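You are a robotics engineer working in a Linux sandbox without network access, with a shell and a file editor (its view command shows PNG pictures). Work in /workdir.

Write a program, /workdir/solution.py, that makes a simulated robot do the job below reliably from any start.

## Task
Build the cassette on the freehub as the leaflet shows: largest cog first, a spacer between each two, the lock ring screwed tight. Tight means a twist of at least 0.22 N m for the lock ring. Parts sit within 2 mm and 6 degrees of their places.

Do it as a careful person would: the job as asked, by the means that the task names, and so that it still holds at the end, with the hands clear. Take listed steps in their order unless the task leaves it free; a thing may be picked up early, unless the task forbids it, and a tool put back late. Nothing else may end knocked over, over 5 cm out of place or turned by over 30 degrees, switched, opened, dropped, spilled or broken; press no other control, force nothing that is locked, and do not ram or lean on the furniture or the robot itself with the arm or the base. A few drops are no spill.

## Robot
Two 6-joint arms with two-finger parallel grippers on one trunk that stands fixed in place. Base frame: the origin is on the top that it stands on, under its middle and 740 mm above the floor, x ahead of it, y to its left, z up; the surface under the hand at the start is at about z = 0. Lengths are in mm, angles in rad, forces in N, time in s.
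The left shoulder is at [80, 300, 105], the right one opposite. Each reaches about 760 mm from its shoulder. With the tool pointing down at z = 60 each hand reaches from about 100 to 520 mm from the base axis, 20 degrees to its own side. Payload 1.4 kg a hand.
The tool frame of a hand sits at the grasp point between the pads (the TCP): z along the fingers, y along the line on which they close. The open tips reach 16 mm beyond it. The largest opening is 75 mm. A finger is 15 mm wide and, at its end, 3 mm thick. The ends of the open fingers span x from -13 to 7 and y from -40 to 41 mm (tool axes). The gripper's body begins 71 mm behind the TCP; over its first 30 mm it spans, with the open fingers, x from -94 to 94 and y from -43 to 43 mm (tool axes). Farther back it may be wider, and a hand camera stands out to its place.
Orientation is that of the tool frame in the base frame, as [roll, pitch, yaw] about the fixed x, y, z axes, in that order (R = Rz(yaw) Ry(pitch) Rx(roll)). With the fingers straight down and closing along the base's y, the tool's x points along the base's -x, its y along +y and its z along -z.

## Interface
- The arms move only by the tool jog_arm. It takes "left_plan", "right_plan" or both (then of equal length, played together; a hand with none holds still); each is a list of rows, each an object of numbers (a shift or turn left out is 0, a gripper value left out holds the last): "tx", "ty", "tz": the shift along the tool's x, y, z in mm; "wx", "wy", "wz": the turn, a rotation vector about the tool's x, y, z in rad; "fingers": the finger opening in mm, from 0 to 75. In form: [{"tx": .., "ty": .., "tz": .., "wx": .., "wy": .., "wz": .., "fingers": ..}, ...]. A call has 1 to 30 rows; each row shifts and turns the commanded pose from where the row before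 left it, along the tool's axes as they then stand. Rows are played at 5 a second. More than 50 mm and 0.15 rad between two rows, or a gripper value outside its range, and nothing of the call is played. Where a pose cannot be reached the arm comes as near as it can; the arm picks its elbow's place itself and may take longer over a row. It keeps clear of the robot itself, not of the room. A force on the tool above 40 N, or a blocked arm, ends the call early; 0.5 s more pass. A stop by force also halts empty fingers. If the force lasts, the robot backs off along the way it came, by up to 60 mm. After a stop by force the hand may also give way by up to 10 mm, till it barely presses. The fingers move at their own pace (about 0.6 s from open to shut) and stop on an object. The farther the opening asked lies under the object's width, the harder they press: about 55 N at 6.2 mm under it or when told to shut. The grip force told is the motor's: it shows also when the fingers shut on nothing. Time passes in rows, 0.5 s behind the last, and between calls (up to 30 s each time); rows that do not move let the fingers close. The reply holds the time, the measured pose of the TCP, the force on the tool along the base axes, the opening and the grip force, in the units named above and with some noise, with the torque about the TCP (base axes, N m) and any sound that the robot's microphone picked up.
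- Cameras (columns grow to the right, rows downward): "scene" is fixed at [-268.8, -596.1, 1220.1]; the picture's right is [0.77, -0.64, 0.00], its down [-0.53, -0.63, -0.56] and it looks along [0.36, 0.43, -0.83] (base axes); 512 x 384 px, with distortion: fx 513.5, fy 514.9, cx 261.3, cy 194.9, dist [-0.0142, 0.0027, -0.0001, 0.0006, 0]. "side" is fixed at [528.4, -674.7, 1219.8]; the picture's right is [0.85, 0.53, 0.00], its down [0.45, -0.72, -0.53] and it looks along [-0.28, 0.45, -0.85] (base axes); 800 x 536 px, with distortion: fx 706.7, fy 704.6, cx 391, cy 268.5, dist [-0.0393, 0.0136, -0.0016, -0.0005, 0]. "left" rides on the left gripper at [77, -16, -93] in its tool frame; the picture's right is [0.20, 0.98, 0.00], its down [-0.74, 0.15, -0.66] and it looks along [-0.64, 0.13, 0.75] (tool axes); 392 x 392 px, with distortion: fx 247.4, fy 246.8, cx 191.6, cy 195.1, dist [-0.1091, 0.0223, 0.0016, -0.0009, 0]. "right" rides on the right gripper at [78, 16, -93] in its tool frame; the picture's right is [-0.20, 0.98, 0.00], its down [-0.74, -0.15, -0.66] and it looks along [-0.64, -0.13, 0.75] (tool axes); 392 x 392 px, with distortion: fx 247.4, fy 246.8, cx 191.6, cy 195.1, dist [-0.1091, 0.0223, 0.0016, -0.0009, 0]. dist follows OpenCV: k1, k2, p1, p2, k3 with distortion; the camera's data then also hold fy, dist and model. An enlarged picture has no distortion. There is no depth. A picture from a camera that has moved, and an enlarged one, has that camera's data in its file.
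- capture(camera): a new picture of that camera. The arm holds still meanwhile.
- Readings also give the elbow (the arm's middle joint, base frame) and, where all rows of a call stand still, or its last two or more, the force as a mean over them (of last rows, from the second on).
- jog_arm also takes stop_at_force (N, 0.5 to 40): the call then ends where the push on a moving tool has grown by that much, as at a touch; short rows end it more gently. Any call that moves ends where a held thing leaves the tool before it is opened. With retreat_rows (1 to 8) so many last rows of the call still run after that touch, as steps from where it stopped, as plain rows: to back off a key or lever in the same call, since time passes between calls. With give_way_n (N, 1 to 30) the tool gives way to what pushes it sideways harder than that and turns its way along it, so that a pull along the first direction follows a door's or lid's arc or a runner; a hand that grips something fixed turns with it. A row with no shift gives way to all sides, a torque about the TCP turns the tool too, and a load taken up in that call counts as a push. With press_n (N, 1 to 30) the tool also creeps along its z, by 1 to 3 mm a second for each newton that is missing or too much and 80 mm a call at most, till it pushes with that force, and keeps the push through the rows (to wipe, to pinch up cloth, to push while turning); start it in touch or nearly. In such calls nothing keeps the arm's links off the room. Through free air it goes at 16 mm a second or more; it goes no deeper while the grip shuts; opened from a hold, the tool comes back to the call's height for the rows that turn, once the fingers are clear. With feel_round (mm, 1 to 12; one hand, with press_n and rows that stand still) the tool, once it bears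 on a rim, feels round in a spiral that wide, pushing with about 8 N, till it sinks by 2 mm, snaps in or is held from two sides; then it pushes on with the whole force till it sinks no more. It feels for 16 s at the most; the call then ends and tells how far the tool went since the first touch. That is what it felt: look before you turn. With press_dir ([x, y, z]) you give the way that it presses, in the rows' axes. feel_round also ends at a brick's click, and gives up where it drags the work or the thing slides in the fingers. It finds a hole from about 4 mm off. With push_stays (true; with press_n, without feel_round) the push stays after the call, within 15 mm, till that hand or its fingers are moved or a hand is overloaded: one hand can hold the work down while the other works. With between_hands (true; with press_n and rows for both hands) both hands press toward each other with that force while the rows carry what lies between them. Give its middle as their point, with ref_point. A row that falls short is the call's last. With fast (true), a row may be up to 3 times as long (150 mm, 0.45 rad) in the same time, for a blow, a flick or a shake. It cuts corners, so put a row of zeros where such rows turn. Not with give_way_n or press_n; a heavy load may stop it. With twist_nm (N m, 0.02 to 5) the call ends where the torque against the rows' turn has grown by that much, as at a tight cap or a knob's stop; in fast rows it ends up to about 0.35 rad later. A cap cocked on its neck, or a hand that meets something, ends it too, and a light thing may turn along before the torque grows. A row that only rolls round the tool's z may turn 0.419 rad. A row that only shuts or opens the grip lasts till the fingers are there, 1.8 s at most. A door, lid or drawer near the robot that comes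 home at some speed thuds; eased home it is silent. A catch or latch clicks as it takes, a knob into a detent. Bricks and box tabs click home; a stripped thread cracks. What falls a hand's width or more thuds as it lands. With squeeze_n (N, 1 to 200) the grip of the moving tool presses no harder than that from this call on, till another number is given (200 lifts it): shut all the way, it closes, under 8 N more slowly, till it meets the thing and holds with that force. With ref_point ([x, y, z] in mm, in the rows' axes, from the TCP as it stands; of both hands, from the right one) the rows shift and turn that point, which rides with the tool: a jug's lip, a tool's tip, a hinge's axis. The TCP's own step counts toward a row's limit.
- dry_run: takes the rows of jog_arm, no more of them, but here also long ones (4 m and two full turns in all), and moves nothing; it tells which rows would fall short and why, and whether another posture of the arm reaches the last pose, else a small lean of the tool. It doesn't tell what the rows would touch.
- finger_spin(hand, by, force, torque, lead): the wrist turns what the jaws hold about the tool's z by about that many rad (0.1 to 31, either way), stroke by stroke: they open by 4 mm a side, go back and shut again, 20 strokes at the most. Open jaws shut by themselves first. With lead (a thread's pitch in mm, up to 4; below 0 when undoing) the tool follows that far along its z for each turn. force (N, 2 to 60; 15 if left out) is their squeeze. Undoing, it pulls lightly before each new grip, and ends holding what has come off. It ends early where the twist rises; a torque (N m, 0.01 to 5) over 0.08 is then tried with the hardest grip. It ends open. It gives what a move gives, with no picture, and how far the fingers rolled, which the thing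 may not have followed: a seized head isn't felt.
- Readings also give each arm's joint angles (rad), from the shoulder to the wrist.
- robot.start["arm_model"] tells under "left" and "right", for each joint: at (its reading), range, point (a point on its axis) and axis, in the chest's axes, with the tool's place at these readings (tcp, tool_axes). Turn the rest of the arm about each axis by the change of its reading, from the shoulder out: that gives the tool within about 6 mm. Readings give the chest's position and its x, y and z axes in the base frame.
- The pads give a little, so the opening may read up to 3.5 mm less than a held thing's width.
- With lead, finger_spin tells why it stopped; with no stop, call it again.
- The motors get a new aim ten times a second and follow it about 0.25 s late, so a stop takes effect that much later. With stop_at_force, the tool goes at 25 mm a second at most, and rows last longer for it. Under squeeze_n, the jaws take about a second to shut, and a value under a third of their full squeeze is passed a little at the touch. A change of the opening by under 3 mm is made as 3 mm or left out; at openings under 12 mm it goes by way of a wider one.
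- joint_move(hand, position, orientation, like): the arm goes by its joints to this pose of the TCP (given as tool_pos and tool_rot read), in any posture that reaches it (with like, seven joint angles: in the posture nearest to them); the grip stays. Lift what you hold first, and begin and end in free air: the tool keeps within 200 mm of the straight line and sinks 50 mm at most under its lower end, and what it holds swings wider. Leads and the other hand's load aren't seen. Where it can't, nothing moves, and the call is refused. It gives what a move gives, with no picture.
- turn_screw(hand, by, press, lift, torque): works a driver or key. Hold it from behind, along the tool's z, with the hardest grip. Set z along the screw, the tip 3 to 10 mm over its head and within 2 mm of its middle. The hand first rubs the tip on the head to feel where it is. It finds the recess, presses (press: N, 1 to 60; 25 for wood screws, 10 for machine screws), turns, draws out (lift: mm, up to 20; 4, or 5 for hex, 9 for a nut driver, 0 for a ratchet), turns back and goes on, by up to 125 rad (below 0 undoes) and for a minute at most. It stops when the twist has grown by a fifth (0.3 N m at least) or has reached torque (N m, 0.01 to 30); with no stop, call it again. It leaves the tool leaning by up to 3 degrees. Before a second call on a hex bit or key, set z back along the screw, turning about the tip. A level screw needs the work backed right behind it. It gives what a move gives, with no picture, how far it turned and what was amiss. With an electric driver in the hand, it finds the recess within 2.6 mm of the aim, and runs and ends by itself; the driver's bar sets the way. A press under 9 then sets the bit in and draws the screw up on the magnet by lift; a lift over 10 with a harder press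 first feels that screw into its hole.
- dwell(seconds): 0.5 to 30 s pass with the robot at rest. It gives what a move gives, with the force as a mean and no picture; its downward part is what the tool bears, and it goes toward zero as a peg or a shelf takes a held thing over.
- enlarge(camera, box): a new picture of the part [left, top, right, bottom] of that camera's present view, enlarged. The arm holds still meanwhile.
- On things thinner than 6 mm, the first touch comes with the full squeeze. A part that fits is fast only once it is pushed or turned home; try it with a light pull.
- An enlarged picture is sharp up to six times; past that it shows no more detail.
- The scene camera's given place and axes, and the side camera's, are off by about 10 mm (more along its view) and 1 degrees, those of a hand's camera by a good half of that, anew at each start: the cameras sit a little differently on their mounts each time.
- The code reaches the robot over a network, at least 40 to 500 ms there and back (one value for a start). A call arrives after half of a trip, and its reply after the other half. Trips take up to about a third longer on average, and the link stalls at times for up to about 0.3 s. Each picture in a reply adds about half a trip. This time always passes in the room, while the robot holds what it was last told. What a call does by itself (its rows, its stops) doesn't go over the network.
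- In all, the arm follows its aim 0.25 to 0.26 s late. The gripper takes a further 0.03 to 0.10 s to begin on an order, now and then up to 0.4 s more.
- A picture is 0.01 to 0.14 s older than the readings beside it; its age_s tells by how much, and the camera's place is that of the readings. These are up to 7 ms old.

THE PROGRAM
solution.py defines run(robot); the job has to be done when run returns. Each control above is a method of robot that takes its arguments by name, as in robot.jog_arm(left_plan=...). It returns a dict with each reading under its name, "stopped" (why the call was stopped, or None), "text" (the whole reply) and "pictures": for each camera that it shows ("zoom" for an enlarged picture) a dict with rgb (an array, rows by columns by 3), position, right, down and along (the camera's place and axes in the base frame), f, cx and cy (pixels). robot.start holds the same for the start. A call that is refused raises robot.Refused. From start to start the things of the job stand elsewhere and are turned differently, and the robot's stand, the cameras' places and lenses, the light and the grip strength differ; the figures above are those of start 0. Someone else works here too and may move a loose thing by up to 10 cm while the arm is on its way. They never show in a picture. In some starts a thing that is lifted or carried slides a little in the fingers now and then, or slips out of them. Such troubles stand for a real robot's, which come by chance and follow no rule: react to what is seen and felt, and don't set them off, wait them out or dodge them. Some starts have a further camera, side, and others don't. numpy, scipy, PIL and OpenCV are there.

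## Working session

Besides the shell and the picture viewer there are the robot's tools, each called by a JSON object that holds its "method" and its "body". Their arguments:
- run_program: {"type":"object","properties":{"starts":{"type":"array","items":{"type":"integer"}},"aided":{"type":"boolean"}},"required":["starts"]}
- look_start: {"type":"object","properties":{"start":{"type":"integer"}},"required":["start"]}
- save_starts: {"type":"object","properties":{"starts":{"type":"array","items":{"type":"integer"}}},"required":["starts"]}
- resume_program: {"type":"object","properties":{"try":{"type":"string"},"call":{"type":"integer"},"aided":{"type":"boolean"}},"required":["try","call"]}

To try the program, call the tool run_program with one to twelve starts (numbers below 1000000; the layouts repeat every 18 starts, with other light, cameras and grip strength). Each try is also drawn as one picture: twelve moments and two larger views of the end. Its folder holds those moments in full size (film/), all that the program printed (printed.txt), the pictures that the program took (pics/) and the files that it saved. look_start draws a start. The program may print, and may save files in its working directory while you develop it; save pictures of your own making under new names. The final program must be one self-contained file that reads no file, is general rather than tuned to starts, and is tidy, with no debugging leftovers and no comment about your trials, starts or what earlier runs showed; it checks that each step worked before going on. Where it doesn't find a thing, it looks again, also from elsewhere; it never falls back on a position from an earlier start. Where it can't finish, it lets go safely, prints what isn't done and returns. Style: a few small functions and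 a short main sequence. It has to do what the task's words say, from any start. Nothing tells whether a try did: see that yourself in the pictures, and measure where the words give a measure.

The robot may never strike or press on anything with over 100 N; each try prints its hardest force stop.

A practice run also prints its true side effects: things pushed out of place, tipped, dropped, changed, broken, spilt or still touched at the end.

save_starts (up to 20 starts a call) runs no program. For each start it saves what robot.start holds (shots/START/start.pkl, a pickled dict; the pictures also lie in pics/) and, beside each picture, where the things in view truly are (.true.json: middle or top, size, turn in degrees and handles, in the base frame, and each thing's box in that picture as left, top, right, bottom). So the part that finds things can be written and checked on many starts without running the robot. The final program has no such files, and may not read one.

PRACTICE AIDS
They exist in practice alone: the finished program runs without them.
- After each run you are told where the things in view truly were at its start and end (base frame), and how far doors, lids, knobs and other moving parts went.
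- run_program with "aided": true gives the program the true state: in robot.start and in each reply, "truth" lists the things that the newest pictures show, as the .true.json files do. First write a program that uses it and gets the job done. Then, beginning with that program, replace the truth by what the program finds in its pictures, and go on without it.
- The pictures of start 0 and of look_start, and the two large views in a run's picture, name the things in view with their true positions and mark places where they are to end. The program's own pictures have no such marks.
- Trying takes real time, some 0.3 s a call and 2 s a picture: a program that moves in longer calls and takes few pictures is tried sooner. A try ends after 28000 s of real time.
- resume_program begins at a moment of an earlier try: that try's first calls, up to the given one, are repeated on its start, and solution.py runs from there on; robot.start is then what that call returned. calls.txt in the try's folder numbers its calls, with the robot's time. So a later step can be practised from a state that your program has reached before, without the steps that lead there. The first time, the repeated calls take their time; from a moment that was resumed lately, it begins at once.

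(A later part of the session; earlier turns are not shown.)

```bash
cd /workdir; cat src/h_cogs* src/i_rings* src/j_main* src/z_dev*
```

```text
# ---------------------------------------------------------------- putting a cog on

BEST_WAY = 265 * DEG


def by_faces(cog, angle, up):
    """The tool's pose on a cog, in the cog's frame: fingers on both faces, clear of the bore."""
    return frame(polar(max(37.5, cog.radius - 8), angle), -polar(1, angle), up)


def shut_on(arm, part, place, narrowest, widest, squeeze=200):
    """Shuts the fingers on a part and checks their opening."""
    held = inv(arm.pose()) @ place
    width = arm.grip(0, squeeze)
    note('shut', w=width, name=part.name)
    if not narrowest < width < widest:
        raise Trouble(f'the {arm.side} hand did not get hold of the {part.name}')
    arm.part, arm.held, arm.width = part, held, width


def pinch(arm, cog, place, grips, opening, cost):
    """Slides the open fingers over a cog's rim, into the best of these grips, and shuts them."""
    q, approach = arm.rate(grips @ back(42), opening=opening, skip=2)
    note('choice', cost=(cost + approach + arm.rate(grips, opening=opening, skip=6)[1]).min())
    grip = grips[arm.choose(q, cost + approach + arm.rate(grips, opening=opening, skip=6)[1], opening)]
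    arm.settle(grip @ back(42), 1.5)
    arm.glide(grip)
    arm.settle(grip, 1.2, tries=8)
    shut_on(arm, cog, place, 0.4, 3.5)


def way_in(cell, angle):
    """The way round the hub, near the right arm's best, from which a cog held at this angle fits the ribs."""
    return BEST_WAY + wrap(np.angle(cell.ribs) / 9 + angle - BEST_WAY, SPLINE)


def pinch_for_hub(arm, cog, place, angles, opening):
    """Takes a cog at the one of these angles that suits the hub's ribs."""
    grips = place @ by_faces(cog, angles, Z if arm.side == 'right' else -Z)
    pinch(arm, cog, place, grips, opening, (5 * (way_in(arm.cell, angles) - BEST_WAY + 2 * DEG)) ** 2)


def along_rack(arm, cog):
    """Looks for a cog along the rack, from both its ends."""
    arm.cell.other(arm).park()
    for side, y in ((-1, 280), (1, 180), (-1, 380), (-1, 180), (1, 280), (1, 380)):
        target = vec(50, y, cog.radius + 6)
        q, cost, way = arm.viewpoints(target, side * np.arange(90, 140, 10) * DEG, np.array([35, 45, 55]) * DEG, [200, 240])
        arm.travel(q[np.argmin(cost - 2 * abs(way[:, 1]))], fingers=30)
        view = arm.look(target, 220)
        points = target + vec(*grid(np.arange(-30, 31, 2), np.arange(-70, 71, 2.5)), 0)
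        points = points[view.holds(view.pixels(points), 30) & (abs(unit(points - at(view.pose))[:, 1]) > 0.35)]
        place = cog.spot(view, frame(points, -Y, Z)) if len(points) else None
        yield None if place is None else see(arm, cog, place, 3)


def take_standing(arm, cog, place):
    angles = np.arange(-30, 46, 3) * DEG
    grips = place @ by_faces(cog, bearing(place[2, :2]) + angles, -Z)
    pinch(arm, cog, place, grips, 30, arm.rate(pose(35 * Z) @ grips, skip=2)[1] + angles ** 2)
    arm.glide(pose(40 * Z) @ arm.pose())


def take_hanging(cell, cog, place):
    """The hand on its high side takes a cog that is caught on the hub, and lifts it off."""
    arm = cell.left if place[1, 2] < -0.1 else cell.right
    cell.other(arm).park()
    pinch_for_hub(arm, cog, place, around(180), 16)
    arm.glide(pose((160 - at(place)[2]) * Z) @ arm.pose(), 5)


def take_lying(cell, cog, place):
    """The hand that gets at a lying cog best takes it by the bore and the rim, gently, so as not to ride over them."""
    span, (ways, pitches) = cog.radius - 16, grid(around(24), np.array([0, 7, 14]) * DEG)
    holds = turn(Z, ways) @ pose([4, -16 - span / 2, 0]) @ from_above(0, pitches, 1)
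    grips, above = place @ holds, pose(30 * Z) @ place @ holds

    def rate(arm):
        q, cost = arm.rate(above, opening=span + 16, skip=6, alone=True)
        cost += arm.rate(grips, opening=span + 16, skip=6, alone=True)[1] + 12 * out_of_sight(arm, above, cog, place)
        return q, cost + 100 * pitches - at(grips)[:, 2] / 5 + cell.chance.uniform(0, 2, len(q))

    arm, (q, cost) = min(((arm, rate(arm)) for arm in cell.arms), key=lambda entry: entry[1][1].min())
    note('choice', side=arm.side, cost=cost.min(), pitch=pitches[cost.argmin()] / DEG)
    cell.other(arm).park()
    hold = holds[arm.choose(q, cost, span + 16)]
    place = level(see(arm, cog, place, 10, True))
    arm.settle(pose(6 * Z) @ place @ hold, 1, FINGERTIP)
    arm.glide(pose(-14 * Z) @ place @ hold, 3, rest=1)
    note('down', tip=apply(inv(place) @ arm.pose(), FINGERTIP), F=np.array(arm.read('contact_force')))
    shut_on(arm, cog, place, span - 5, span + 4, squeeze=21)
    arm.glide(pose(40 * Z) @ arm.pose(), 6)


def by_edges(arm):
    return arm.holding() and abs(arm.held[2, 2]) > 0.5


def show_cog(giver, taker):
    """One hand holds its cog up between the arms, and the other one's camera measures it there."""
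    cell, side = giver.cell, 1 if giver.side == 'left' else -1
    if by_edges(giver):
        plane = frame(cell.origin() + [230, 30 * side, 185], [0, 0.5 * side, 0.87], Y)
        spins = side * np.arange(50, 131, 20) * DEG
    else:
        plane = frame(cell.origin() + [210, 0, 210], [-0.87, 0, -0.5], Y)
        spins = bearing(plane[2, :2]) + np.array([60, -60]) * DEG
        spins = spins[[apply(plane, polar(1, spins))[:, 1].argmax()]]
    giver.choose(*giver.rate(plane @ turn(Z, spins - bearing(at(inv(giver.held)))) @ inv(giver.held)))
    guess = giver.load()
    q, cost, way = taker.viewpoints(at(guess), around(18), np.array([10, 25, 40, 55, 70]) * DEG, [150, 190], opening=24)
    taker.travel(q[np.argmin(cost - abs(way @ guess[:3, 2]) + cell.chance.uniform(0, 0.1, len(q)))], fingers=24)
    return see(taker, giver.part, guess, 12)


def hand_over(giver, taker):
    place = show_cog(giver, taker)
    angles = bearing(apply(inv(place), at(giver.pose()))) + np.arange(105, 256, 2) * DEG
    pinch_for_hub(taker, giver.part, place, angles, 24)
    giver.grip(giver.read('gripper_width') + (10 if by_edges(giver) else 22))
    giver.glide(giver.pose() @ back(50))


def take_cog(cell, cog):
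    """Gets the cog into the right hand, by its faces; gives False if it is on the hub already."""
    left, right = cell.arms
    if not (left.holding() or right.holding()):
        place = find(cell, cog, along_rack(left, cog))
        if round_hub(cog, place) and at(place)[2] < cell.stack + 8:
            return False
        if at(place)[2] > SEAT:
            take_hanging(cell, cog, place)
        elif abs(place[2, 2]) < 0.8:
            take_standing(left, cog, place)
        else:
            take_lying(cell, cog, level(place))
    if by_edges(right):
        hand_over(right, left)
        right.park()
    if not right.holding():
        hand_over(left, right)
    return True


def watch_hub(arm):
    """Sets the left camera steeply over the hub, clear of the right hand's way, and trues it on the hub's tip."""
    q, cost, way = arm.viewpoints(TIP * Z, around(12), np.array([66, 74, 82]) * DEG, [150, 180], opening=25, alone=True)
    centres, radii = arm.balls(q, 25)
    room = np.minimum(norm(centres - [0, -40, 150], axis=-1), norm(centres - [-20, -130, 160], axis=-1)) - radii
    arm.travel(q[np.argmin(cost + np.exp((85 - room.min(1)) / 8) - 4 * way[:, 2])], fingers=25)
    return true_on_tip(arm)


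def thread_cog(cell, cog):
    """Hooks the cog's bore over the hub's tip, far side first, and lays it down along the ribs."""
    arm, fix = cell.right, watch_hub(cell.left)

    def turned(T):
        angle = bearing(at(inv(arm.held)))
        return turn(Z, way_in(cell, angle)) @ T @ turn(Z, -angle)

    def tool(tilt, z, out=0.0):
        return turned(pose([out, 0, z]) @ turn(Y, -tilt * DEG)) @ inv(arm.held)

    def measure(span):
        arm.held = inv(arm.pose()) @ fix @ see(cell.left, cog, inv(fix) @ arm.load(), span)

    arm.travel(arm.rate(tool(12, 165, 10))[0])
    measure(10)
    arm.glide(tool(12, 150))
    arm.settle(tool(12, 144, -3), 1.5, at(arm.held))
    measure(3)
    arm.settle(tool(12, 138, -3), 0.8, at(arm.held), 24)
    note('above', miss=norm(at(arm.load()) - at(tool(12, 138, -3) @ arm.held)), held=arm.held)
    for stage in ((12, 133, -3), (12, 133, 3), (10, 128, 1)):
        arm.glide(tool(*stage), 3, rest=1)
    sink(arm, tool(8, 125))
    arm.grip(6)
    tips = norm(at(arm.held)) - FINGERTIP[2]
    arm.glide(tool(6, cell.stack + 6 - 0.1 * tips, cog.radius - 6 - tips), 3, stop_at_force=12)
    note('laid', tip=apply(arm.pose(), [0, 0, 16]), F=np.array(arm.read('contact_force')))
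    arm.glide(arm.pose() @ back(20), 6)
    arm.glide(tool(8, 132, cog.radius + 35 - tips))


def add_cog(cell, cog):
    cell.rack = 2 * cog.radius + 8
    if take_cog(cell, cog):
        thread_cog(cell, cog)
    if not seated(cell.right, cog):
        tamp(cell.right)
        if not seated(cell.right, cog):
            raise Trouble(f'the {cog.name} does not sit on the stack')


# ---------------------------------------------------------------- putting a ring on

SWEEP, TIGHT = 50 * DEG, 0.45


def ring_hold(arm, ring, place, opening):
    """Goes to over a ring, turned so that the fingers clear its rails and the hub; gives the tool's pose on it."""
    (ways, leans), (_, y, z) = grid(around(36), np.array([0, 6, 12, 18]) * DEG), at(place)
    holds = from_above(ways, stance(arm)[1] + leans, 2.3 if ring is SPACER else 1)
    grips, above = place @ holds, pose(30 * Z) @ place @ holds
    q, cost = arm.rate(above, opening=opening, skip=6)
    cost += arm.rate(grips, opening=opening, skip=6)[1] + 30 * leans + abs(grips[:, 2, 1])
    cost += 100 * np.cos(ways) ** 2 * (9 < z < 30 and y < -150)
    fingers = apply(grips, FINGERTIP + np.outer([1, -1], Y) * opening / 2)
    cost += np.exp((30 - norm(fingers[..., :2], axis=2).min(1)) / 5) + 12 * out_of_sight(arm, above, ring, place)
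    note('choice', way=ways[cost.argmin()] / DEG, pitch=(stance(arm)[1] + leans[cost.argmin()]) / DEG, cost=cost.min())
    return holds[arm.choose(q, cost + arm.cell.chance.uniform(0, 0.3, len(q)), opening)]


def take_ring(arm, ring):
    """Gets a ring into the hand; gives False if it is in place on the hub already."""
    if arm.holding():
        return True
    rails = (scan_bench(arm, ring, vec(25, y)) for y in (-235, -330)[::-1 if ring is LOCK_RING else 1])
    place, opening = find(arm.cell, ring, rails), 2 * ring.radius + 14
    if round_hub(ring, place) and (ring is LOCK_RING or seated(arm, ring)):
        return False
    hold, lift = ring_hold(arm, ring, place, opening), 1.0 if place[2, 2] < np.cos(7 * DEG) else 0.0
    for _ in range(6):
        arm.settle(pose(22 * Z) @ place @ hold, 2.5)
        place = see(arm, ring, place, 10)
        grip = pose(lift * Z) @ place @ hold
        arm.settle(pose(8 * Z) @ grip, 1.5, FINGERTIP)
        arm.settle(grip, 1, FINGERTIP, 8)
        note('down', lift=lift, off=apply(arm.pose(), FINGERTIP) - apply(grip, FINGERTIP))
        try:
            shut_on(arm, ring, place, 2 * ring.radius - 4.5, 2 * ring.radius + 0.3)
        except Trouble:
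            lift += 1.5 if arm.read('gripper_width') > 2 * ring.radius else -2
            arm.grip(opening)
        else:
            return arm.glide(pose(40 * Z) @ arm.pose())
    raise Trouble(f'the {ring.name} does not stay in the fingers')


def holding_at(arm, place, tilt=0):
    """The tool's pose for a place of its ring, x being toward the arm; tilt lowers the ring's near side."""
    return turn(Z, stance(arm)[0]) @ pose(place) @ turn(Y, tilt * DEG) @ turn(Z, -bearing(inv(arm.held)[:3, 0])) @ inv(arm.held)


def bring_ring(arm, ring, tilt):
    """Carries a ring to just over the hub's tip; gives the hub's frame as this arm finds it."""
    def measure(span):
        arm.held = inv(arm.pose()) @ see(arm, ring, arm.load(), span)

    arm.travel(arm.rate(holding_at(arm, [-22, 0, 160], 9))[0])
    measure(8)
    hub = inv(true_on_tip(arm))
    arm.glide(hub @ holding_at(arm, 152 * Z, tilt))
    measure(4)
    goal = hub @ holding_at(arm, (136 + ring.height / 2 + tilt / 6) * Z, tilt)
    arm.settle(goal, 0.8, at(arm.held), 24)
    note('above', miss=norm(at(arm.load()) - at(goal @ arm.held)), held=arm.held)
    return hub


def hook_spacer(arm, ring):
    """Dips the spacer's near side past the ribs' tops, draws it against them and levels it on the way down."""
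    hub = bring_ring(arm, ring, 11)
    for out, z, tilt in ((0, 126, 11), (3, 119, 11), (-5, 118, 10)):
        arm.glide(hub @ holding_at(arm, [out, 0, z], tilt), 3, rest=1)
        note('hook', place=apply(turn(Z, -stance(arm)[0]) @ inv(hub), at(arm.load())), F=apply(turn(Z, -stance(arm)[0]), arm.read('contact_force')))
    sink(arm, hub @ holding_at(arm, [-2, 0, max(arm.cell.stack + 1, 110)], 2))
    arm.grip(2 * ring.radius + 12)
    arm.glide(hub @ holding_at(arm, 150 * Z), 8)


def add_spacer(cell, ring):
    if take_ring(cell.right, ring):
        hook_spacer(cell.right, ring)
        if not seated(cell.right, ring):
            raise Trouble('the spacer does not sit on the stack')


def start_thread(arm, ring):
    """Stirs the lock ring onto its thread and gives it the first part of a turn."""
    hub, t = bring_ring(arm, ring, 0), np.linspace(0, 1, 16)
    arm.follow(hub @ holding_at(arm, polar(1.5 * np.sin(np.pi * t), 6 * np.pi * t, 141 - 14 * t)), rest=1)
    sink(arm, hub @ holding_at(arm, 129 * Z))
    arm.follow(hub @ turn(Z, -SWEEP * t) @ holding_at(arm, 127 * Z), rest=1, twist_nm=TIGHT)
    note('first', loc=inv(hub) @ arm.pose() @ arm.held, F=np.array(arm.read('contact_force')))
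    arm.grip(60)
    return hub


def screw_down(arm, hub):
    """Turns the lock ring stroke by stroke, till two strokes running end on the torque."""
    way, pitch = stance(arm)
    stroke = hub @ pose(127 * Z) @ from_above(way + np.linspace(SWEEP, -SWEEP, 16), pitch + 4 * DEG, 0)
    arm.settle(stroke[-1], 2, FINGERTIP)
    stops = 0
    for _ in range(40):
        reached = norm(untwist(inv(arm.pose()) @ stroke)[:, 3:], axis=1).argmin()
        arm.follow(stroke[max(reached, 1)::-1])
        arm.settle(stroke[0], 2, FINGERTIP)
        if abs(arm.grip(0) - 2 * LOCK_RING.radius + 1) < 2:
            stops = 0 if arm.follow(stroke, rest=1, twist_nm=TIGHT) else stops + 1
        note('stroke', k=_, w=arm.read('gripper_width'), stops=stops, M=np.array(arm.read('wrist_torque')), loc=inv(hub) @ arm.pose() @ inv(stroke[0]) @ hub @ pose(127 * Z)) if stops or _ % 5 == 0 else 0
        arm.grip(60)
        if stops == 2:
            break
    arm.glide(pose(25 * Z) @ arm.pose())
    return stops == 2


def add_lock_ring(cell, ring):
    arm, cell.rack = cell.right, 0
    hub = start_thread(arm, ring) if take_ring(arm, ring) else hover(arm, 60)
    if not (screw_down(arm, hub) and seated(arm, ring)):
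        raise Trouble('the lock ring is not tight')


# ---------------------------------------------------------------- the job

def withdraw(cell):
    """Gets the hands out of whatever went wrong; what they still hold, they keep."""
    for arm in cell.arms:
        if not arm.holding():
            arm.grip(min(arm.read('gripper_width') + 12, 75))
    for arm in sorted(cell.arms, key=Arm.holding):
        if arm.clearance(arm.read_joints(), alone=arm.holding()) < 12:
            arm.glide(pose(30 * Z) @ arm.pose() if arm.holding() else arm.pose() @ back(50))
        if not arm.holding():
            arm.park()


def persist(cell, task, *arguments):
    """Carries out a task, and starts it afresh when something goes wrong."""
    for attempt in range(10):
        try:
            if attempt:
                withdraw(cell)
            return task(cell, *arguments)
        except Lost:
            raise
        except Trouble as trouble:
            print(f'{trouble}; trying again')
            note('trouble', why=str(trouble)[:150])
    raise Lost('it went wrong too many times')


def let_go(cell):
    """Lays what the hands still hold on the free bench before the hub, and parks the arms."""
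    for arm, side in zip(cell.arms, (1, -1)):
        if arm.holding():
            goals = pose([-130, 90 * side, 0]) @ from_above(around(12), 20 * DEG, 0)
            goals = pose(vec(0, 0, 6 - apply(goals @ arm.held, arm.part.balls)[..., 2].min(1))) @ goals
            arm.glide(goals[arm.choose(*arm.rate(pose(45 * Z) @ goals))])
            arm.grip(min(arm.read('gripper_width') + 20, 75))
            arm.glide(pose(45 * Z) @ arm.pose())
        arm.park()


def get_ready(cell):
    for arm in cell.arms:
        persist(cell, learn_fingers, arm)
    persist(cell, find_hub)
    for arm in cell.arms:
        persist(cell, learn_arm, arm)
    cell.ground = 32


def steps():
    for teeth in (28, 24, 21, 18, 16, 14):
        yield add_cog, Cog(teeth)
        yield (add_spacer, SPACER) if teeth > 14 else (add_lock_ring, LOCK_RING)


def add(cell, task, part):
    persist(cell, task, part)
    cell.stack, cell.clue = cell.stack + part.height, None


def run(robot):
    cell, to_do = Cell(robot), list(steps())
    try:
        get_ready(cell)
        while to_do:
            add(cell, *to_do[0])
            to_do.pop(0)
        print('The cassette is built and its lock ring is tight.')
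    except Trouble as trouble:
        print(f'Giving up: {trouble}. Not done: ' + ', '.join(part.name for _, part in to_do))
    try:
        persist(cell, let_go)
    except Trouble:
        print('The hands could not be got clear.')


import pickle, time, traceback
np.set_printoptions(precision=2, suppress=True, linewidth=200)
LOG = []
def say(*a): print(*a, file=open('dev.txt', 'a'))
CELL = []
def note(tag, view=None, **kw):
    if not CELL or CELL[0].robot is None: LOG.append(dict(tag=tag, view=view, n=0, **kw)); return
    c = CELL[0]
    LOG.append(dict(tag=tag, n=c.robot.n, view=None if view is None else {k: v for k, v in view.__dict__.items() if k != 'tones'}, truth=c.robot.truth, **kw))
    say(f'[{c.robot.n}]', tag, {k: ((untwist(v) * [1, 1, 1, 57.3, 57.3, 57.3]).round(1).tolist() if np.shape(v) == (4, 4) else round(float(v), 2) if isinstance(v, (float, np.floating)) else np.round(v, 2).tolist() if isinstance(v, np.ndarray) else v) for k, v in kw.items() if k[0] != '_'})
class Counter:
    def __init__(s, robot, n=0): s.r = robot; s.start = robot.start; s.n = n; s.Refused = robot.Refused; s.truth = robot.start.get('truth')
    def __getattr__(s, name):
        def f(**kw):
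            s.n += 1; r = getattr(s.r, name)(**kw)
            if r.get('truth'): s.truth = r['truth']
            if any(w in r.get('text','').lower() for w in ('crack','thud','click')): say(f'[{s.n}] SOUND', [x for x in r['text'].split('\n') if any(w in x.lower() for w in ('crack','thud','click'))])
            if r.get('stopped'): say(f'[{s.n}] STOP', name, r['stopped'][:90])
            return r
        return f
def checkpoint(name, **extra):
    c = CELL[0]
    st = dict(cell={k: v for k, v in c.__dict__.items() if k not in ('robot', 'left', 'right', 'arms', 'lenses', 'reading')}, lenses={k: {a: b for a, b in v.__dict__.items() if a != 'tones'} for k, v in c.lenses.items()},
              arms=[{k: (v and v.name if k == 'part' else v) for k, v in a.__dict__.items() if k != 'cell'} for a in c.arms], n=c.robot.n, extra=extra, reading={k: v for k, v in c.reading.items() if k != 'pictures'})
    pickle.dump(st, open(f'cp_{name}.pkl', 'wb')); say('checkpoint', name, c.robot.n)
def restore(robot, path):
    st = pickle.load(open(path, 'rb')); c = Cell.__new__(Cell); c.clue = None; c.leaflet = LEAFLET; c.chance = np.random.default_rng(0); c.__dict__.update(st['cell']); c.reading = st['reading']
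    c.robot = Counter(robot, st['n']) if robot else None
    c.lenses = {k: mkview(d) for k, d in st['lenses'].items()}
    c.arms = []
    for d in st['arms']:
        a = Arm.__new__(Arm); a.part = a.held = None; a.width = 0; a.__dict__.update(d); a.part = mkpart(a.part); a.cell = c; c.arms.append(a)
    c.left, c.right = c.arms; CELL[:] = [c]; c.extra = st['extra']; return c
def mkpart(n): return n and (SPACER if n == 'spacer' else LOCK_RING if n == 'lock ring' else Cog(int(n[:2])))
def mkview(d):
    v = View.__new__(View); v.__dict__.update(d); v.tones = cv2.GaussianBlur(np.sqrt(v.rgb.astype(np.float32) / 255), (0, 0), 0.8); return v
def fresh(robot):
    c = Cell(Counter(robot)); CELL[:] = [c]; return c
def run(robot):
    try: experiment(robot)
    except Exception as e: say(traceback.format_exc()[-1500:]); print('FAILED', repr(e)[:150])
    finally: pickle.dump(LOG, open('log.pkl', 'wb'))
```

```bash
cd /workdir; cat dev/xd.py dev/xe.py dev/xg.py dev/s7.py dev/lib.py dev/ed.py dev/final.py
```

```text
DROPS = {}
def arm_drop(c, when):
    """dev only: open the fingers after so many moving rows with a part in hand"""
    c.drop = when
_play = Arm.play
def play(self, path, fingers=None, rest=0, **o):
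    c = self.cell; d = getattr(c, 'drop', None)
    if d is not None and self.holding() and len(path) and not c.other(self).holding() and sys._getframe(1).f_code.co_name in ('travel', 'follow'):
        if d(self, path) is not None:
            k = d(self, path); c.drop = None
            if k: _play(self, path[:k])
            say('DROP', self.part.name, self.side, at(self.load()).round(), 'tilt', round(np.arccos(abs(self.load()[2, 2])) / DEG), [f.name for f in traceback.extract_stack()[-5:-1]])
            _play(self, [], 75, rest=4); _play(self, [], 0, rest=2); self.anchor()
            raise Trouble('dropped on purpose')
        c.rows += len(path)
    return _play(self, path, fingers, rest, **o)
import sys
Arm.play = play
def after_rows(c, n):
    c.rows = 0
    return lambda arm, path: n - c.rows if n - c.rows < len(path) else None
def job(c, first=0, last=12, drops=None):
    for i, (task, part) in list(enumerate(steps()))[first:last]:
        c.drop = None if drops is None else drops(i, part)
        say('PART', i, part.name)
        add(c, task, part)
        say('rows', getattr(c, 'rows', 0)); c.drop = None
        checkpoint(f'p{i + 1}')
    persist(c, let_go)
    print('DONE', c.robot.n, c.reading['clock'])
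DROPS = {}
def arm_drop(c, when):
    """dev only: open the fingers after so many moving rows with a part in hand"""
    c.drop = when
_play = Arm.play
def play(self, path, fingers=None, rest=0, **o):
    c = self.cell; d = getattr(c, 'drop', None)
    if d is not None and self.holding() and len(path) and not c.other(self).holding() and sys._getframe(1).f_code.co_name in ('travel', 'follow'):
        if d(self, path) is not None:
            k = d(self, path); c.drop = None
            if k: _play(self, path[:k])
            say('DROP', self.part.name, self.side, at(self.load()).round(), 'tilt', round(np.arccos(abs(self.load()[2, 2])) / DEG), [f.name for f in traceback.extract_stack()[-5:-1]])
            _play(self, [], 75, rest=4); _play(self, [], 0, rest=2); self.anchor()
            raise Trouble('dropped on purpose')
        c.rows += len(path)
    return _play(self, path, fingers, rest, **o)
import sys
Arm.play = play
def after_rows(c, n):
    c.rows = 0
    return lambda arm, path: n - c.rows if n - c.rows < len(path) else None
def job(c, first=0, last=12, drops=None):
    for i, (task, part) in list(enumerate(steps()))[first:last]:
        c.drop = None if drops is None else drops(i, part)
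        say('PART', i, part.name)
        add(c, task, part)
        say('rows', getattr(c, 'rows', 0)); c.drop = None
        checkpoint(f'p{i + 1}')
    persist(c, let_go)
    print('DONE', c.robot.n, c.reading['clock'])
def experiment(robot):
    open('/workdir/NOTES.md').close()
    c=fresh(robot); get_ready(c); checkpoint('ready')
    rng=np.random.default_rng(int(abs(c.left.errors).sum()*1e4)%100000)
    job(c,0,12,lambda i,part: after_rows(c,int(rng.integers(2,72 if isinstance(part,Cog) else 30))))
DROPS = {}
def arm_drop(c, when):
    """dev only: open the fingers after so many moving rows with a part in hand"""
    c.drop = when
_play = Arm.play
def play(self, path, fingers=None, rest=0, **o):
    c = self.cell; d = getattr(c, 'drop', None)
    if d is not None and self.holding() and len(path) and not c.other(self).holding() and sys._getframe(1).f_code.co_name in ('travel', 'follow'):
        if d(self, path) is not None:
            k = d(self, path); c.drop = None
            if k: _play(self, path[:k])
            say('DROP', self.part.name, self.side, at(self.load()).round(), 'tilt', round(np.arccos(abs(self.load()[2, 2])) / DEG), [f.name for f in traceback.extract_stack()[-5:-1]])
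            _play(self, [], 75, rest=4); _play(self, [], 0, rest=2); self.anchor()
            raise Trouble('dropped on purpose')
        c.rows += len(path)
    return _play(self, path, fingers, rest, **o)
import sys
Arm.play = play
def after_rows(c, n):
    c.rows = 0
    return lambda arm, path: n - c.rows if n - c.rows < len(path) else None
def job(c, first=0, last=12, drops=None):
    for i, (task, part) in list(enumerate(steps()))[first:last]:
        c.drop = None if drops is None else drops(i, part)
        say('PART', i, part.name)
        add(c, task, part)
        say('rows', getattr(c, 'rows', 0)); c.drop = None
        checkpoint(f'p{i + 1}')
    persist(c, let_go)
    print('DONE', c.robot.n, c.reading['clock'])
def experiment(robot):
    open('/workdir/NOTES.md').close()
    c=fresh(robot); get_ready(c); checkpoint('ready')
    job(c)
import sys,glob,re
for d in sorted(glob.glob(f'/workdir/runs/{sys.argv[1]}*')):
    print(d.split('/')[-1]); part=None; out=[]
    for l in open(d+'/dev.txt'):
        l=l.rstrip()
        if l.startswith('PART'): out.append('  '+l[5:]+':')
        elif l.startswith('DROP'): out[-1]+=' DROP '+re.sub(r'\s+',' ',l.split(' ',2)[2].replace('cog ','').replace('ring ','')).replace("'",'').replace(', glide, follow]',']').replace(', travel]',']')
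        elif 'trouble' in l and 'purpose' not in l and out: out[-1]+=' |'+l.split(']')[0][1:]+' '+l.split("'why': ")[1][5:55]
        elif l.startswith('checkpoint p'): out[-1]+=' OK@'+l.split()[-1]
        elif 'Lost' in l and 'raise' not in l: out.append(l[-80:])
        elif 'STOP' in l and 'force' in l: out[-1]+=' FORCE'
    print('\n'.join(o[:600] for o in out))
import glob,pickle,json,sys,os
for _f in sorted(glob.glob('/workdir/src/[a-y]_*.py')): exec(compile(open(_f).read(),_f,'exec'),globals())
np.set_printoptions(precision=2,suppress=True,linewidth=200)
sys.path.insert(0,'/workdir/dev')
from mont import mont
def true_hub(s):
    d=json.load(open(f'/workdir/shots/{s%18}/pics/000_scene.true.json'))
    c=[t for t in d['things'] if t['name'].startswith('eighteen')][0]['centre']; return np.array([round(c[0]-50,-1),round(c[1]-145,-1),0])
def draw(v,*sets,k=2,gain=1.):
    im=cv2.resize(v.rgb[:,:,::-1],None,fx=k,fy=k,interpolation=cv2.INTER_CUBIC); im=(255*(im/255.)**(1/gain)).astype(np.uint8)
    for P,c in zip(sets,[(0,0,255),(0,255,0),(255,0,255),(0,255,255),(255,255,0),(255,0,0)]*5):
        for u in v.pixels(np.reshape(P,(-1,3))): cv2.circle(im,tuple(np.clip(np.round((u+.5)*k-.5),-99,9999).astype(int).tolist()),1,c,-1)
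    return im
exec(open('/workdir/src/z_dev.py').read().split('def run(')[0],globals())
def load(run):
    d=f'/workdir/runs/{run}'; d=d if os.path.isdir(d) else sorted(glob.glob(d+'*'))[-1]
    L=pickle.load(open(d+'/log.pkl','rb'))
    for l in L:
        if l['view']: l['view']=mkview(l['view'])
    return L
class Fake:
    Refused=Exception
    def __init__(s,start): s.start=pickle.load(open(f'/workdir/shots/{start}/start.pkl','rb'))
def fake_cell(s):
    c=Cell(Fake(s)); h=true_hub(s)
    for a in c.arms:
        a.errors[:2]=-h[:2]; a.guess[:2]=-h[:2]; park(a)
    return c
def park(a,q=PARKED):
    j=np.zeros(7); j[JOINTS]=q; r=a.cell.reading; r[a.side+'_joint angles']=j; T=a.chain(q)[0]
    r[a.side+'_tool_pos']=at(T); r[a.side+'_tool_rot']=Rotation.from_matrix(T[:3,:3]).as_euler('xyz')
def tile(l,size,gain=1.3,label=''):
    v=l['view']; S=[]
    if l['tag']=='tip': S=[apply(l['T'],tip_edges(v.eye(l['T']))[:,0])]
    if l.get('_P') is not None: S=[l['_P']]
    im=draw(v,*S,k=2 if S else 1,gain=gain); im=cv2.resize(im,(size,size),interpolation=cv2.INTER_AREA); cv2.putText(im,f"{label} {l['n']} {l['tag']}",(3,14),0,.5,(0,255,255),1); return im
def show(runs,tags=None,size=392,cols=4,sl=slice(None),gain=1.3,out='/workdir/pics/m.png'):
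    ims=[]
    for run in [runs] if isinstance(runs,str) else runs:
        ims+=[tile(l,size,gain,run.split('start')[-1]) for l in [l for l in load(run) if l['view'] and (tags is None or l['tag'] in tags)][sl]]
    mont(ims,out,size,cols)
def sub(f,a,b):
    f='/workdir/src/'+f; s=open(f).read(); assert s.count(a)==1,(f,s.count(a),a); open(f,'w').write(s.replace(a,b))
def between(f,a,b,new):
    f='/workdir/src/'+f; s=open(f).read(); i=s.index(a); j=s.index(b,i+1) if b else len(s); open(f,'w').write(s[:i]+new+s[j:])
import glob,re,ast,sys
s=''.join(open(f).read() for f in sorted(glob.glob('/workdir/src/[a-y]_*.py')))
s='\n'.join(l for l in s.split('\n') if not l.lstrip().startswith('note(')).rstrip()+'\n'
assert 'note(' not in s
t=ast.parse(s)
names=[n.id for n in ast.walk(t) if isinstance(n,ast.Name) and isinstance(n.ctx,ast.Load)]+[n.attr for n in ast.walk(t) if isinstance(n,ast.Attribute) and isinstance(n.ctx,ast.Load)]
for n in ast.walk(t):
    if isinstance(n,(ast.FunctionDef,ast.ClassDef)) and n.name not in names and n.name not in('run','__init__'): print('unused def',n.name)
    if isinstance(n,ast.FunctionDef):
        used={m.id for m in ast.walk(n) if isinstance(m,ast.Name) and isinstance(m.ctx,ast.Load)}
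        made={m.id for m in ast.walk(n) if isinstance(m,ast.Name) and isinstance(m.ctx,ast.Store)}|{a.arg for a in n.args.args}
        if made-used-{'_','self'}: print('unused in',n.name,made-used-{'_','self'})
for n in t.body:
    if isinstance(n,ast.Assign):
        for m in ast.walk(n.targets[0]):
            if isinstance(m,ast.Name) and m.id not in names: print('unused const',m.id)
print('lines',s.count('\n'),'longer than 120:',sum(len(l)>120 for l in s.split('\n')))
open('/workdir/solution.py','w').write(s)
```

```bash
cd /workdir; ls runs | tail -20; python3 dev/s7.py 036; awk '/PART 9/,0' runs/036_start14/dev.txt | cut -c1-230 | head -90
```

```text
030_start41
031_start0
031_start14
031_start3
032_start3
033_start3
034_start100
034_start101
034_start102
034_start103
034_start104
034_start105
035_start100
035_start101
035_start102
035_start104
036_start0
036_start13
036_start14
036_start8
036_start0
  0 28T cog: DROP left [ 33. 137. 273.] tilt 57 [hand_over, show_cog, choose] OK@130
  1 spacer: DROP right [ 2. 5. 153.] tilt 11 [bring_ring, settle] OK@187
  2 24T cog: DROP right [ 5. -13. 162.] tilt 13 [add_cog, thread_cog] |242 left hand did not get hold of the 24T cog'} OK@295
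  3 spacer: DROP right [ 106. -212. 136.] tilt 19 [add_spacer, hook_spacer, bring_ring] OK@379
  4 21T cog: DROP right [ -1. 3. 134.] tilt 12 [thread_cog, settle] OK@450
  5 spacer: DROP right [ 52. -136. 169.] tilt 15 [add_spacer, hook_spacer, bring_ring] OK@499
  6 18T cog: DROP right [-62. 29. 185.] tilt 43 [persist, add_cog, thread_cog] OK@591
  7 spacer: DROP right [ 97. -178. 107.] tilt 13 [add_spacer, hook_spacer, bring_ring] OK@636
  8 16T cog: DROP right [-15. -4. 171.] tilt 13 [persist, add_cog, thread_cog]
<run_path>.Lost: the 16T cog is nowhere to be seen
036_start13
  0 28T cog: DROP left [ 42. 57. 267.] tilt 78 [hand_over, show_cog, choose] |91 left hand did not get hold of the 28T cog'} |109 left hand did not get hold of the 28T cog'} |125 left hand did not get hold of the 28T cog'} |148 left hand did not get hold of the 28T cog'} |168 left arm: stopped in row 6 (left hand): the held t |188 right camera does not see the 28T cog'} |194 right camera does not see the 28T cog'} |200 right camera does not see the 28T cog'} |206 right camera does not see the 28T cog'}
<run_path>.Lost: it went wrong too many times
036_start14
  0 28T cog: DROP left [ 84. 4. 351.] tilt 59 [hand_over, show_cog, choose] OK@139
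  1 spacer: DROP right [ 6. 7. 144.] tilt 8 [hook_spacer, bring_ring] OK@208
  2 24T cog: OK@263
  3 spacer: DROP right [ 77. -106. 193.] tilt 20 [add_spacer, hook_spacer, bring_ring] OK@319
  4 21T cog: DROP right [-51. -47. 181.] tilt 53 [persist, add_cog, thread_cog] OK@427
  5 spacer: DROP right [-10. -83. 157.] tilt 9 [add_spacer, hook_spacer, bring_ring] OK@477
  6 18T cog: DROP right [-73. -95. 190.] tilt 89 [persist, add_cog, thread_cog] |523 left hand did not get hold of the 18T cog'} OK@569
  7 spacer: DROP right [ -0. -256. 61.] tilt 9 [add_spacer, hook_spacer, bring_ring] OK@629
  8 16T cog: DROP right [ 1. -1. 132.] tilt 10 [thread_cog, sink] OK@699
  9 spacer: FORCE FORCE |757 right arm: stopped in row 1 (right hand): the forc FORCE FORCE FORCE FORCE FORCE FORCE |883 right arm: stopped in row 1 (right hand): the forc FORCE |907 right arm: stopped in row 1 (right hand): the forc FORCE |936 right arm: stopped in row 1 (right hand): the forc FORCE FORCE FORCE FORCE |1046 spacer does not stay in the fingers'} FORCE FORCE |1101 right arm: stopped in row 1 (right hand): the forc FORCE FORCE DROP right [ 17. -238. 27.] tilt 4 [add_spacer, take_ring] OK@1210
  10 14T cog: DROP left [110. 265. 214.] tilt 73 [hand_over, show_cog, choose]
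<run_path>.Lost: the 14T cog is nowhere to be seen
036_start8
  0 28T cog: DROP right [-115. 57. 142.] tilt 73 [persist, add_cog, thread_cog] |99 left hand did not get hold of the 28T cog'} |135 left arm: stopped in row 25 (left hand): the held  |155 right arm: stopped in row 7 (right hand): the held |175 right arm: stopped in row 20 (right hand): the hel |230 left arm: stopped in row 15 (left hand): the held  OK@293
  1 spacer: DROP right [ 73. -148. 170.] tilt 14 [add_spacer, hook_spacer, bring_ring] OK@348
  2 24T cog: DROP right [-172. 24. 136.] tilt 62 [persist, add_cog, thread_cog] |391 right camera does not see the 24T cog'} OK@454
  3 spacer: |467 right arm: stopped in row 10 (right hand): the hel FORCE |490 right arm: stopped in row 1 (right hand): the forc OK@517
  4 21T cog: DROP right [ 2. -1. 155.] tilt 11 [thread_cog, settle] OK@623
  5 spacer: DROP right [ 19. 12. 164.] tilt 9 [hook_spacer, bring_ring] FORCE |676 right arm: stopped in row 1 (right hand): the forc OK@710
  6 18T cog: DROP right [-91. 33. 167.] tilt 34 [persist, add_cog, thread_cog] OK@833
  7 spacer: DROP right [ 45. -276. 120.] tilt 8 [add_spacer, hook_spacer, bring_ring] OK@887
  8 16T cog: OK@931
  9 spacer: DROP right [78. 49. 28.] tilt 1 [add_spacer, hook_spacer, bring_ring] FORCE |1025 right arm: stopped in row 1 (right hand): the forc FORCE |1070 right arm: stopped in row 14 (right hand): the for OK@1086
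  10 14T cog: OK@1133
  11 lock ring: DROP right [ 1. 4. 144.] tilt 0 [bring_ring, settle] OK@1295
PART 9 spacer
[702] ring {'T': [34.1, -269.6, 5.6, -0.6, -14.7, -1.5], 'score': 0.97, 'share': 0.9}
[702] choice {'way': 310.0, 'pitch': 30.0, 'cost': 0.66}
[706] ring {'T': [32.7, -266.3, 6.8, -0.3, -14.6, -0.0], 'score': 0.74, 'share': 0.9}
[717] down {'lift': 1.0, 'off': [-0.17, 0.71, 1.32]}
[718] STOP jog_arm stopped in row 1 (right hand): the force on the tool passed its limit at 56 N (the reading
[723] ring {'T': [29.9, -267.7, 6.9, -0.3, -13.6, -0.0], 'score': 0.68, 'share': 0.93}
[733] down {'lift': 2.5, 'off': [-1.21, 0.13, 2.41]}
[734] shut {'w': 0.0, 'name': 'spacer'}
[741] ring {'T': [30.2, -267.9, 6.8, -0.3, -13.6, -0.0], 'score': 0.69, 'share': 0.92}
[756] STOP jog_arm stopped in row 1 (right hand): the force on the tool passed its limit at 40 N (the reading
[757] trouble {'why': 'the right arm: stopped in row 1 (right hand): the force on the tool passed its limit at 40 N (the readings are from after the stop); the commanded pos'}
[763] ring {'T': [31.4, -269.6, 3.9, 2.6, -24.1, -2.3], 'score': 0.81, 'share': 0.83}
[763] choice {'way': 320.0, 'pitch': 30.0, 'cost': 2.11}
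[768] ring {'T': [28.5, -267.7, 5.9, -0.3, -13.4, 0.4], 'score': 0.59, 'share': 0.89}
[780] down {'lift': 1.0, 'off': [-0.64, 0.46, 1.72]}
[781] STOP jog_arm stopped in row 1 (right hand): the force on the tool passed its limit at 40 N (the reading
[787] ring {'T': [28.8, -267.4, 6.7, -0.2, -13.4, -0.0], 'score': 0.67, 'share': 0.84}
[799] down {'lift': -1.0, 'off': [-3.14, 0.07, 1.41]}
[800] STOP jog_arm stopped in row 1 (right hand): the force on the tool passed its limit at 53 N (the reading
[806] ring {'T': [28.6, -267.1, 6.6, -0.2, -13.4, -0.0], 'score': 0.68, 'share': 0.83}
[821] down {'lift': -3.0, 'off': [-1.34, -0.09, 2.53]}
[822] STOP jog_arm stopped in row 1 (right hand): the force on the tool passed its limit at 43 N (the reading
[827] ring {'T': [29.6, -267.1, 6.8, -0.2, -13.9, -0.0], 'score': 0.69, 'share': 0.84}
[838] down {'lift': -1.5, 'off': [-2.76, -1.02, 1.69]}
[839] STOP jog_arm stopped in row 1 (right hand): the force on the tool passed its limit at 49 N (the reading
[844] ring {'T': [29.7, -266.2, 6.9, -0.2, -13.9, -0.0], 'score': 0.7, 'share': 0.87}
[859] down {'lift': -3.5, 'off': [-1.48, -0.72, 2.39]}
[860] STOP jog_arm stopped in row 1 (right hand): the force on the tool passed its limit at 90 N (the reading
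[866] ring {'T': [31.4, -270.7, 6.9, -0.2, -14.8, -0.0], 'score': 0.73, 'share': 0.89}
[882] STOP jog_arm stopped in row 1 (right hand): the force on the tool passed its limit at 44 N (the reading
[883] trouble {'why': 'the right arm: stopped in row 1 (right hand): the force on the tool passed its limit at 44 N (the readings are from after the stop); the commanded pos'}
[889] ring {'T': [35.1, -274.4, 4.4, -0.2, -26.5, -1.1], 'score': 0.89, 'share': 0.83}
[889] choice {'way': 320.0, 'pitch': 30.0, 'cost': 1.68}
[893] ring {'T': [31.8, -270.3, 6.2, -0.1, -14.9, -0.1], 'score': 0.63, 'share': 0.91}
[904] down {'lift': 1.0, 'off': [2.58, 2.21, 2.82]}
[905] shut {'w': 8.5, 'name': 'spacer'}
[906] STOP jog_arm stopped in row 1 (right hand): the force on the tool passed its limit at 110 N (the readin
[907] trouble {'why': 'the right arm: stopped in row 1 (right hand): the force on the tool passed its limit at 110 N (the readings are from after the stop); the commanded po'}
[913] ring {'T': [30.6, -283.9, 4.1, -2.6, -22.0, 2.0], 'score': 0.82, 'share': 0.84}
[913] choice {'way': 320.0, 'pitch': 30.0, 'cost': 1.25}
[918] ring {'T': [28.4, -282.3, 5.6, -0.3, -13.3, -0.4], 'score': 0.53, 'share': 0.89}
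[935] STOP jog_arm stopped in row 1 (right hand): the force on the tool passed its limit at 42 N (the reading
[936] trouble {'why': 'the right arm: stopped in row 1 (right hand): the force on the tool passed its limit at 42 N (the readings are from after the stop); the commanded pos'}
[942] ring {'T': [30.0, -286.1, 6.9, 0.9, -11.5, -1.2], 'score': 0.86, 'share': 0.83}
[942] choice {'way': 310.0, 'pitch': 30.0, 'cost': 0.62}
[946] ring {'T': [29.1, -283.4, 6.6, -0.4, -13.3, -0.0], 'score': 0.68, 'share': 0.87}
[955] down {'lift': 1.0, 'off': [-2.77, -0.81, 2.0]}
[956] STOP jog_arm stopped in row 1 (right hand): the force on the tool passed its limit at 45 N (the reading
[962] ring {'T': [28.7, -281.2, 7.0, -0.2, -13.3, -0.0], 'score': 0.65, 'share': 0.9}
[973] down {'lift': 2.5, 'off': [-3.01, -0.4, 1.42]}
[974] shut {'w': 0.0, 'name': 'spacer'}
[982] ring {'T': [29.1, -282.7, 6.8, -0.3, -13.3, -0.0], 'score': 0.66, 'share': 0.92}
[992] down {'lift': 0.5, 'off': [-3.14, -0.72, 1.76]}
[993] STOP jog_arm stopped in row 1 (right hand): the force on the tool passed its limit at 45 N (the reading
[999] ring {'T': [28.7, -281.6, 6.7, -0.2, -13.3, -0.0], 'score': 0.67, 'share': 0.92}
[1009] down {'lift': 2.0, 'off': [-2.55, -0.68, 1.25]}
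[1010] STOP jog_arm stopped in row 1 (right hand): the force on the tool passed its limit at 44 N (the reading
[1016] ring {'T': [28.5, -281.7, 6.6, -0.2, -13.3, -0.0], 'score': 0.67, 'share': 0.92}
[1031] down {'lift': 0.0, 'off': [-1.53, -0.3, 2.39]}
[1032] STOP jog_arm stopped in row 1 (right hand): the force on the tool passed its limit at 59 N (the reading
[1037] ring {'T': [23.2, -287.8, 12.2, 0.8, -28.8, 0.2], 'score': 0.04, 'share': 0.18}
[1038] ring {'T': [45.9, -250.5, 10.9, -0.2, -17.4, 0.0], 'score': 0.92, 'share': 0.96}
[1044] down {'lift': 1.5, 'off': [0.97, 0.88, -0.09]}
[1045] shut {'w': 5.1, 'name': 'spacer'}
[1046] trouble {'why': 'the spacer does not stay in the fingers'}
[1052] ring {'T': [28.9, -270.0, 5.7, -1.5, -12.4, -0.2], 'score': 0.8, 'share': 0.77}
[1052] choice {'way': 310.0, 'pitch': 30.0, 'cost': 0.5}
[1056] ring {'T': [29.2, -267.0, 6.6, -0.2, -13.5, -0.0], 'score': 0.67, 'share': 0.92}
[1074] down {'lift': 1.0, 'off': [-0.76, 0.15, 2.16]}
[1075] STOP jog_arm stopped in row 1 (right hand): the force on the tool passed its limit at 44 N (the reading
[1082] ring {'T': [29.7, -267.7, 6.7, -0.3, -13.6, -0.0], 'score': 0.69, 'share': 0.88}
[1100] STOP jog_arm stopped in row 1 (right hand): the force on the tool passed its limit at 41 N (the reading
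[1101] trouble {'why': 'the right arm: stopped in row 1 (right hand): the force on the tool passed its limit at 41 N (the readings are from after the stop); the commanded pos'}
[1107] ring {'T': [31.2, -270.4, 3.3, 0.0, -24.6, -0.0], 'score': 0.81, 'share': 0.83}
[1107] choice {'way': 320.0, 'pitch': 30.0, 'cost': 1.71}
[1111] ring {'T': [28.2, -267.5, 5.7, -0.2, -13.3, -0.0], 'score': 0.57, 'share': 0.88}
[1126] down {'lift': 1.0, 'off': [-2.28, -0.35, 1.23]}
[1127] STOP jog_arm stopped in row 1 (right hand): the force on the tool passed its limit at 40 N (the reading
[1132] ring {'T': [28.2, -268.0, 6.6, -0.3, -13.2, -0.0], 'score': 0.67, 'share': 0.88}
[1143] down {'lift': 2.5, 'off': [-0.11, 0.42, 3.26]}
[1144] STOP jog_arm stopped in row 1 (right hand): the force on the tool passed its limit at 41 N (the reading
[1152] ring {'T': [31.0, -273.8, 14.3, -5.7, -13.2, -0.5], 'score': 0.06, 'share': 0.22}
[1153] ring {'T': [26.3, -231.9, 9.2, -0.4, 0.1, 0.0], 'score': 0.69, 'share': 0.92}
[1160] down {'lift': 0.5, 'off': [1.16, 0.94, 0.87]}
[1161] shut {'w': 41.5, 'name': 'spacer'}
DROP spacer right [  17. -238.   27.] tilt 4 ['add_spacer', 'take_ring', 'glide', 'follow']
[1165] trouble {'why': 'dropped on purpose'}
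[1172] ring {'T': [22.2, -238.8, 4.4, -0.3, 13.6, 1.4], 'score': 0.98, 'share': 0.95}
[1172] choice {'way': 180.0, 'pitch': 30.0, 'cost': 0.13}
```

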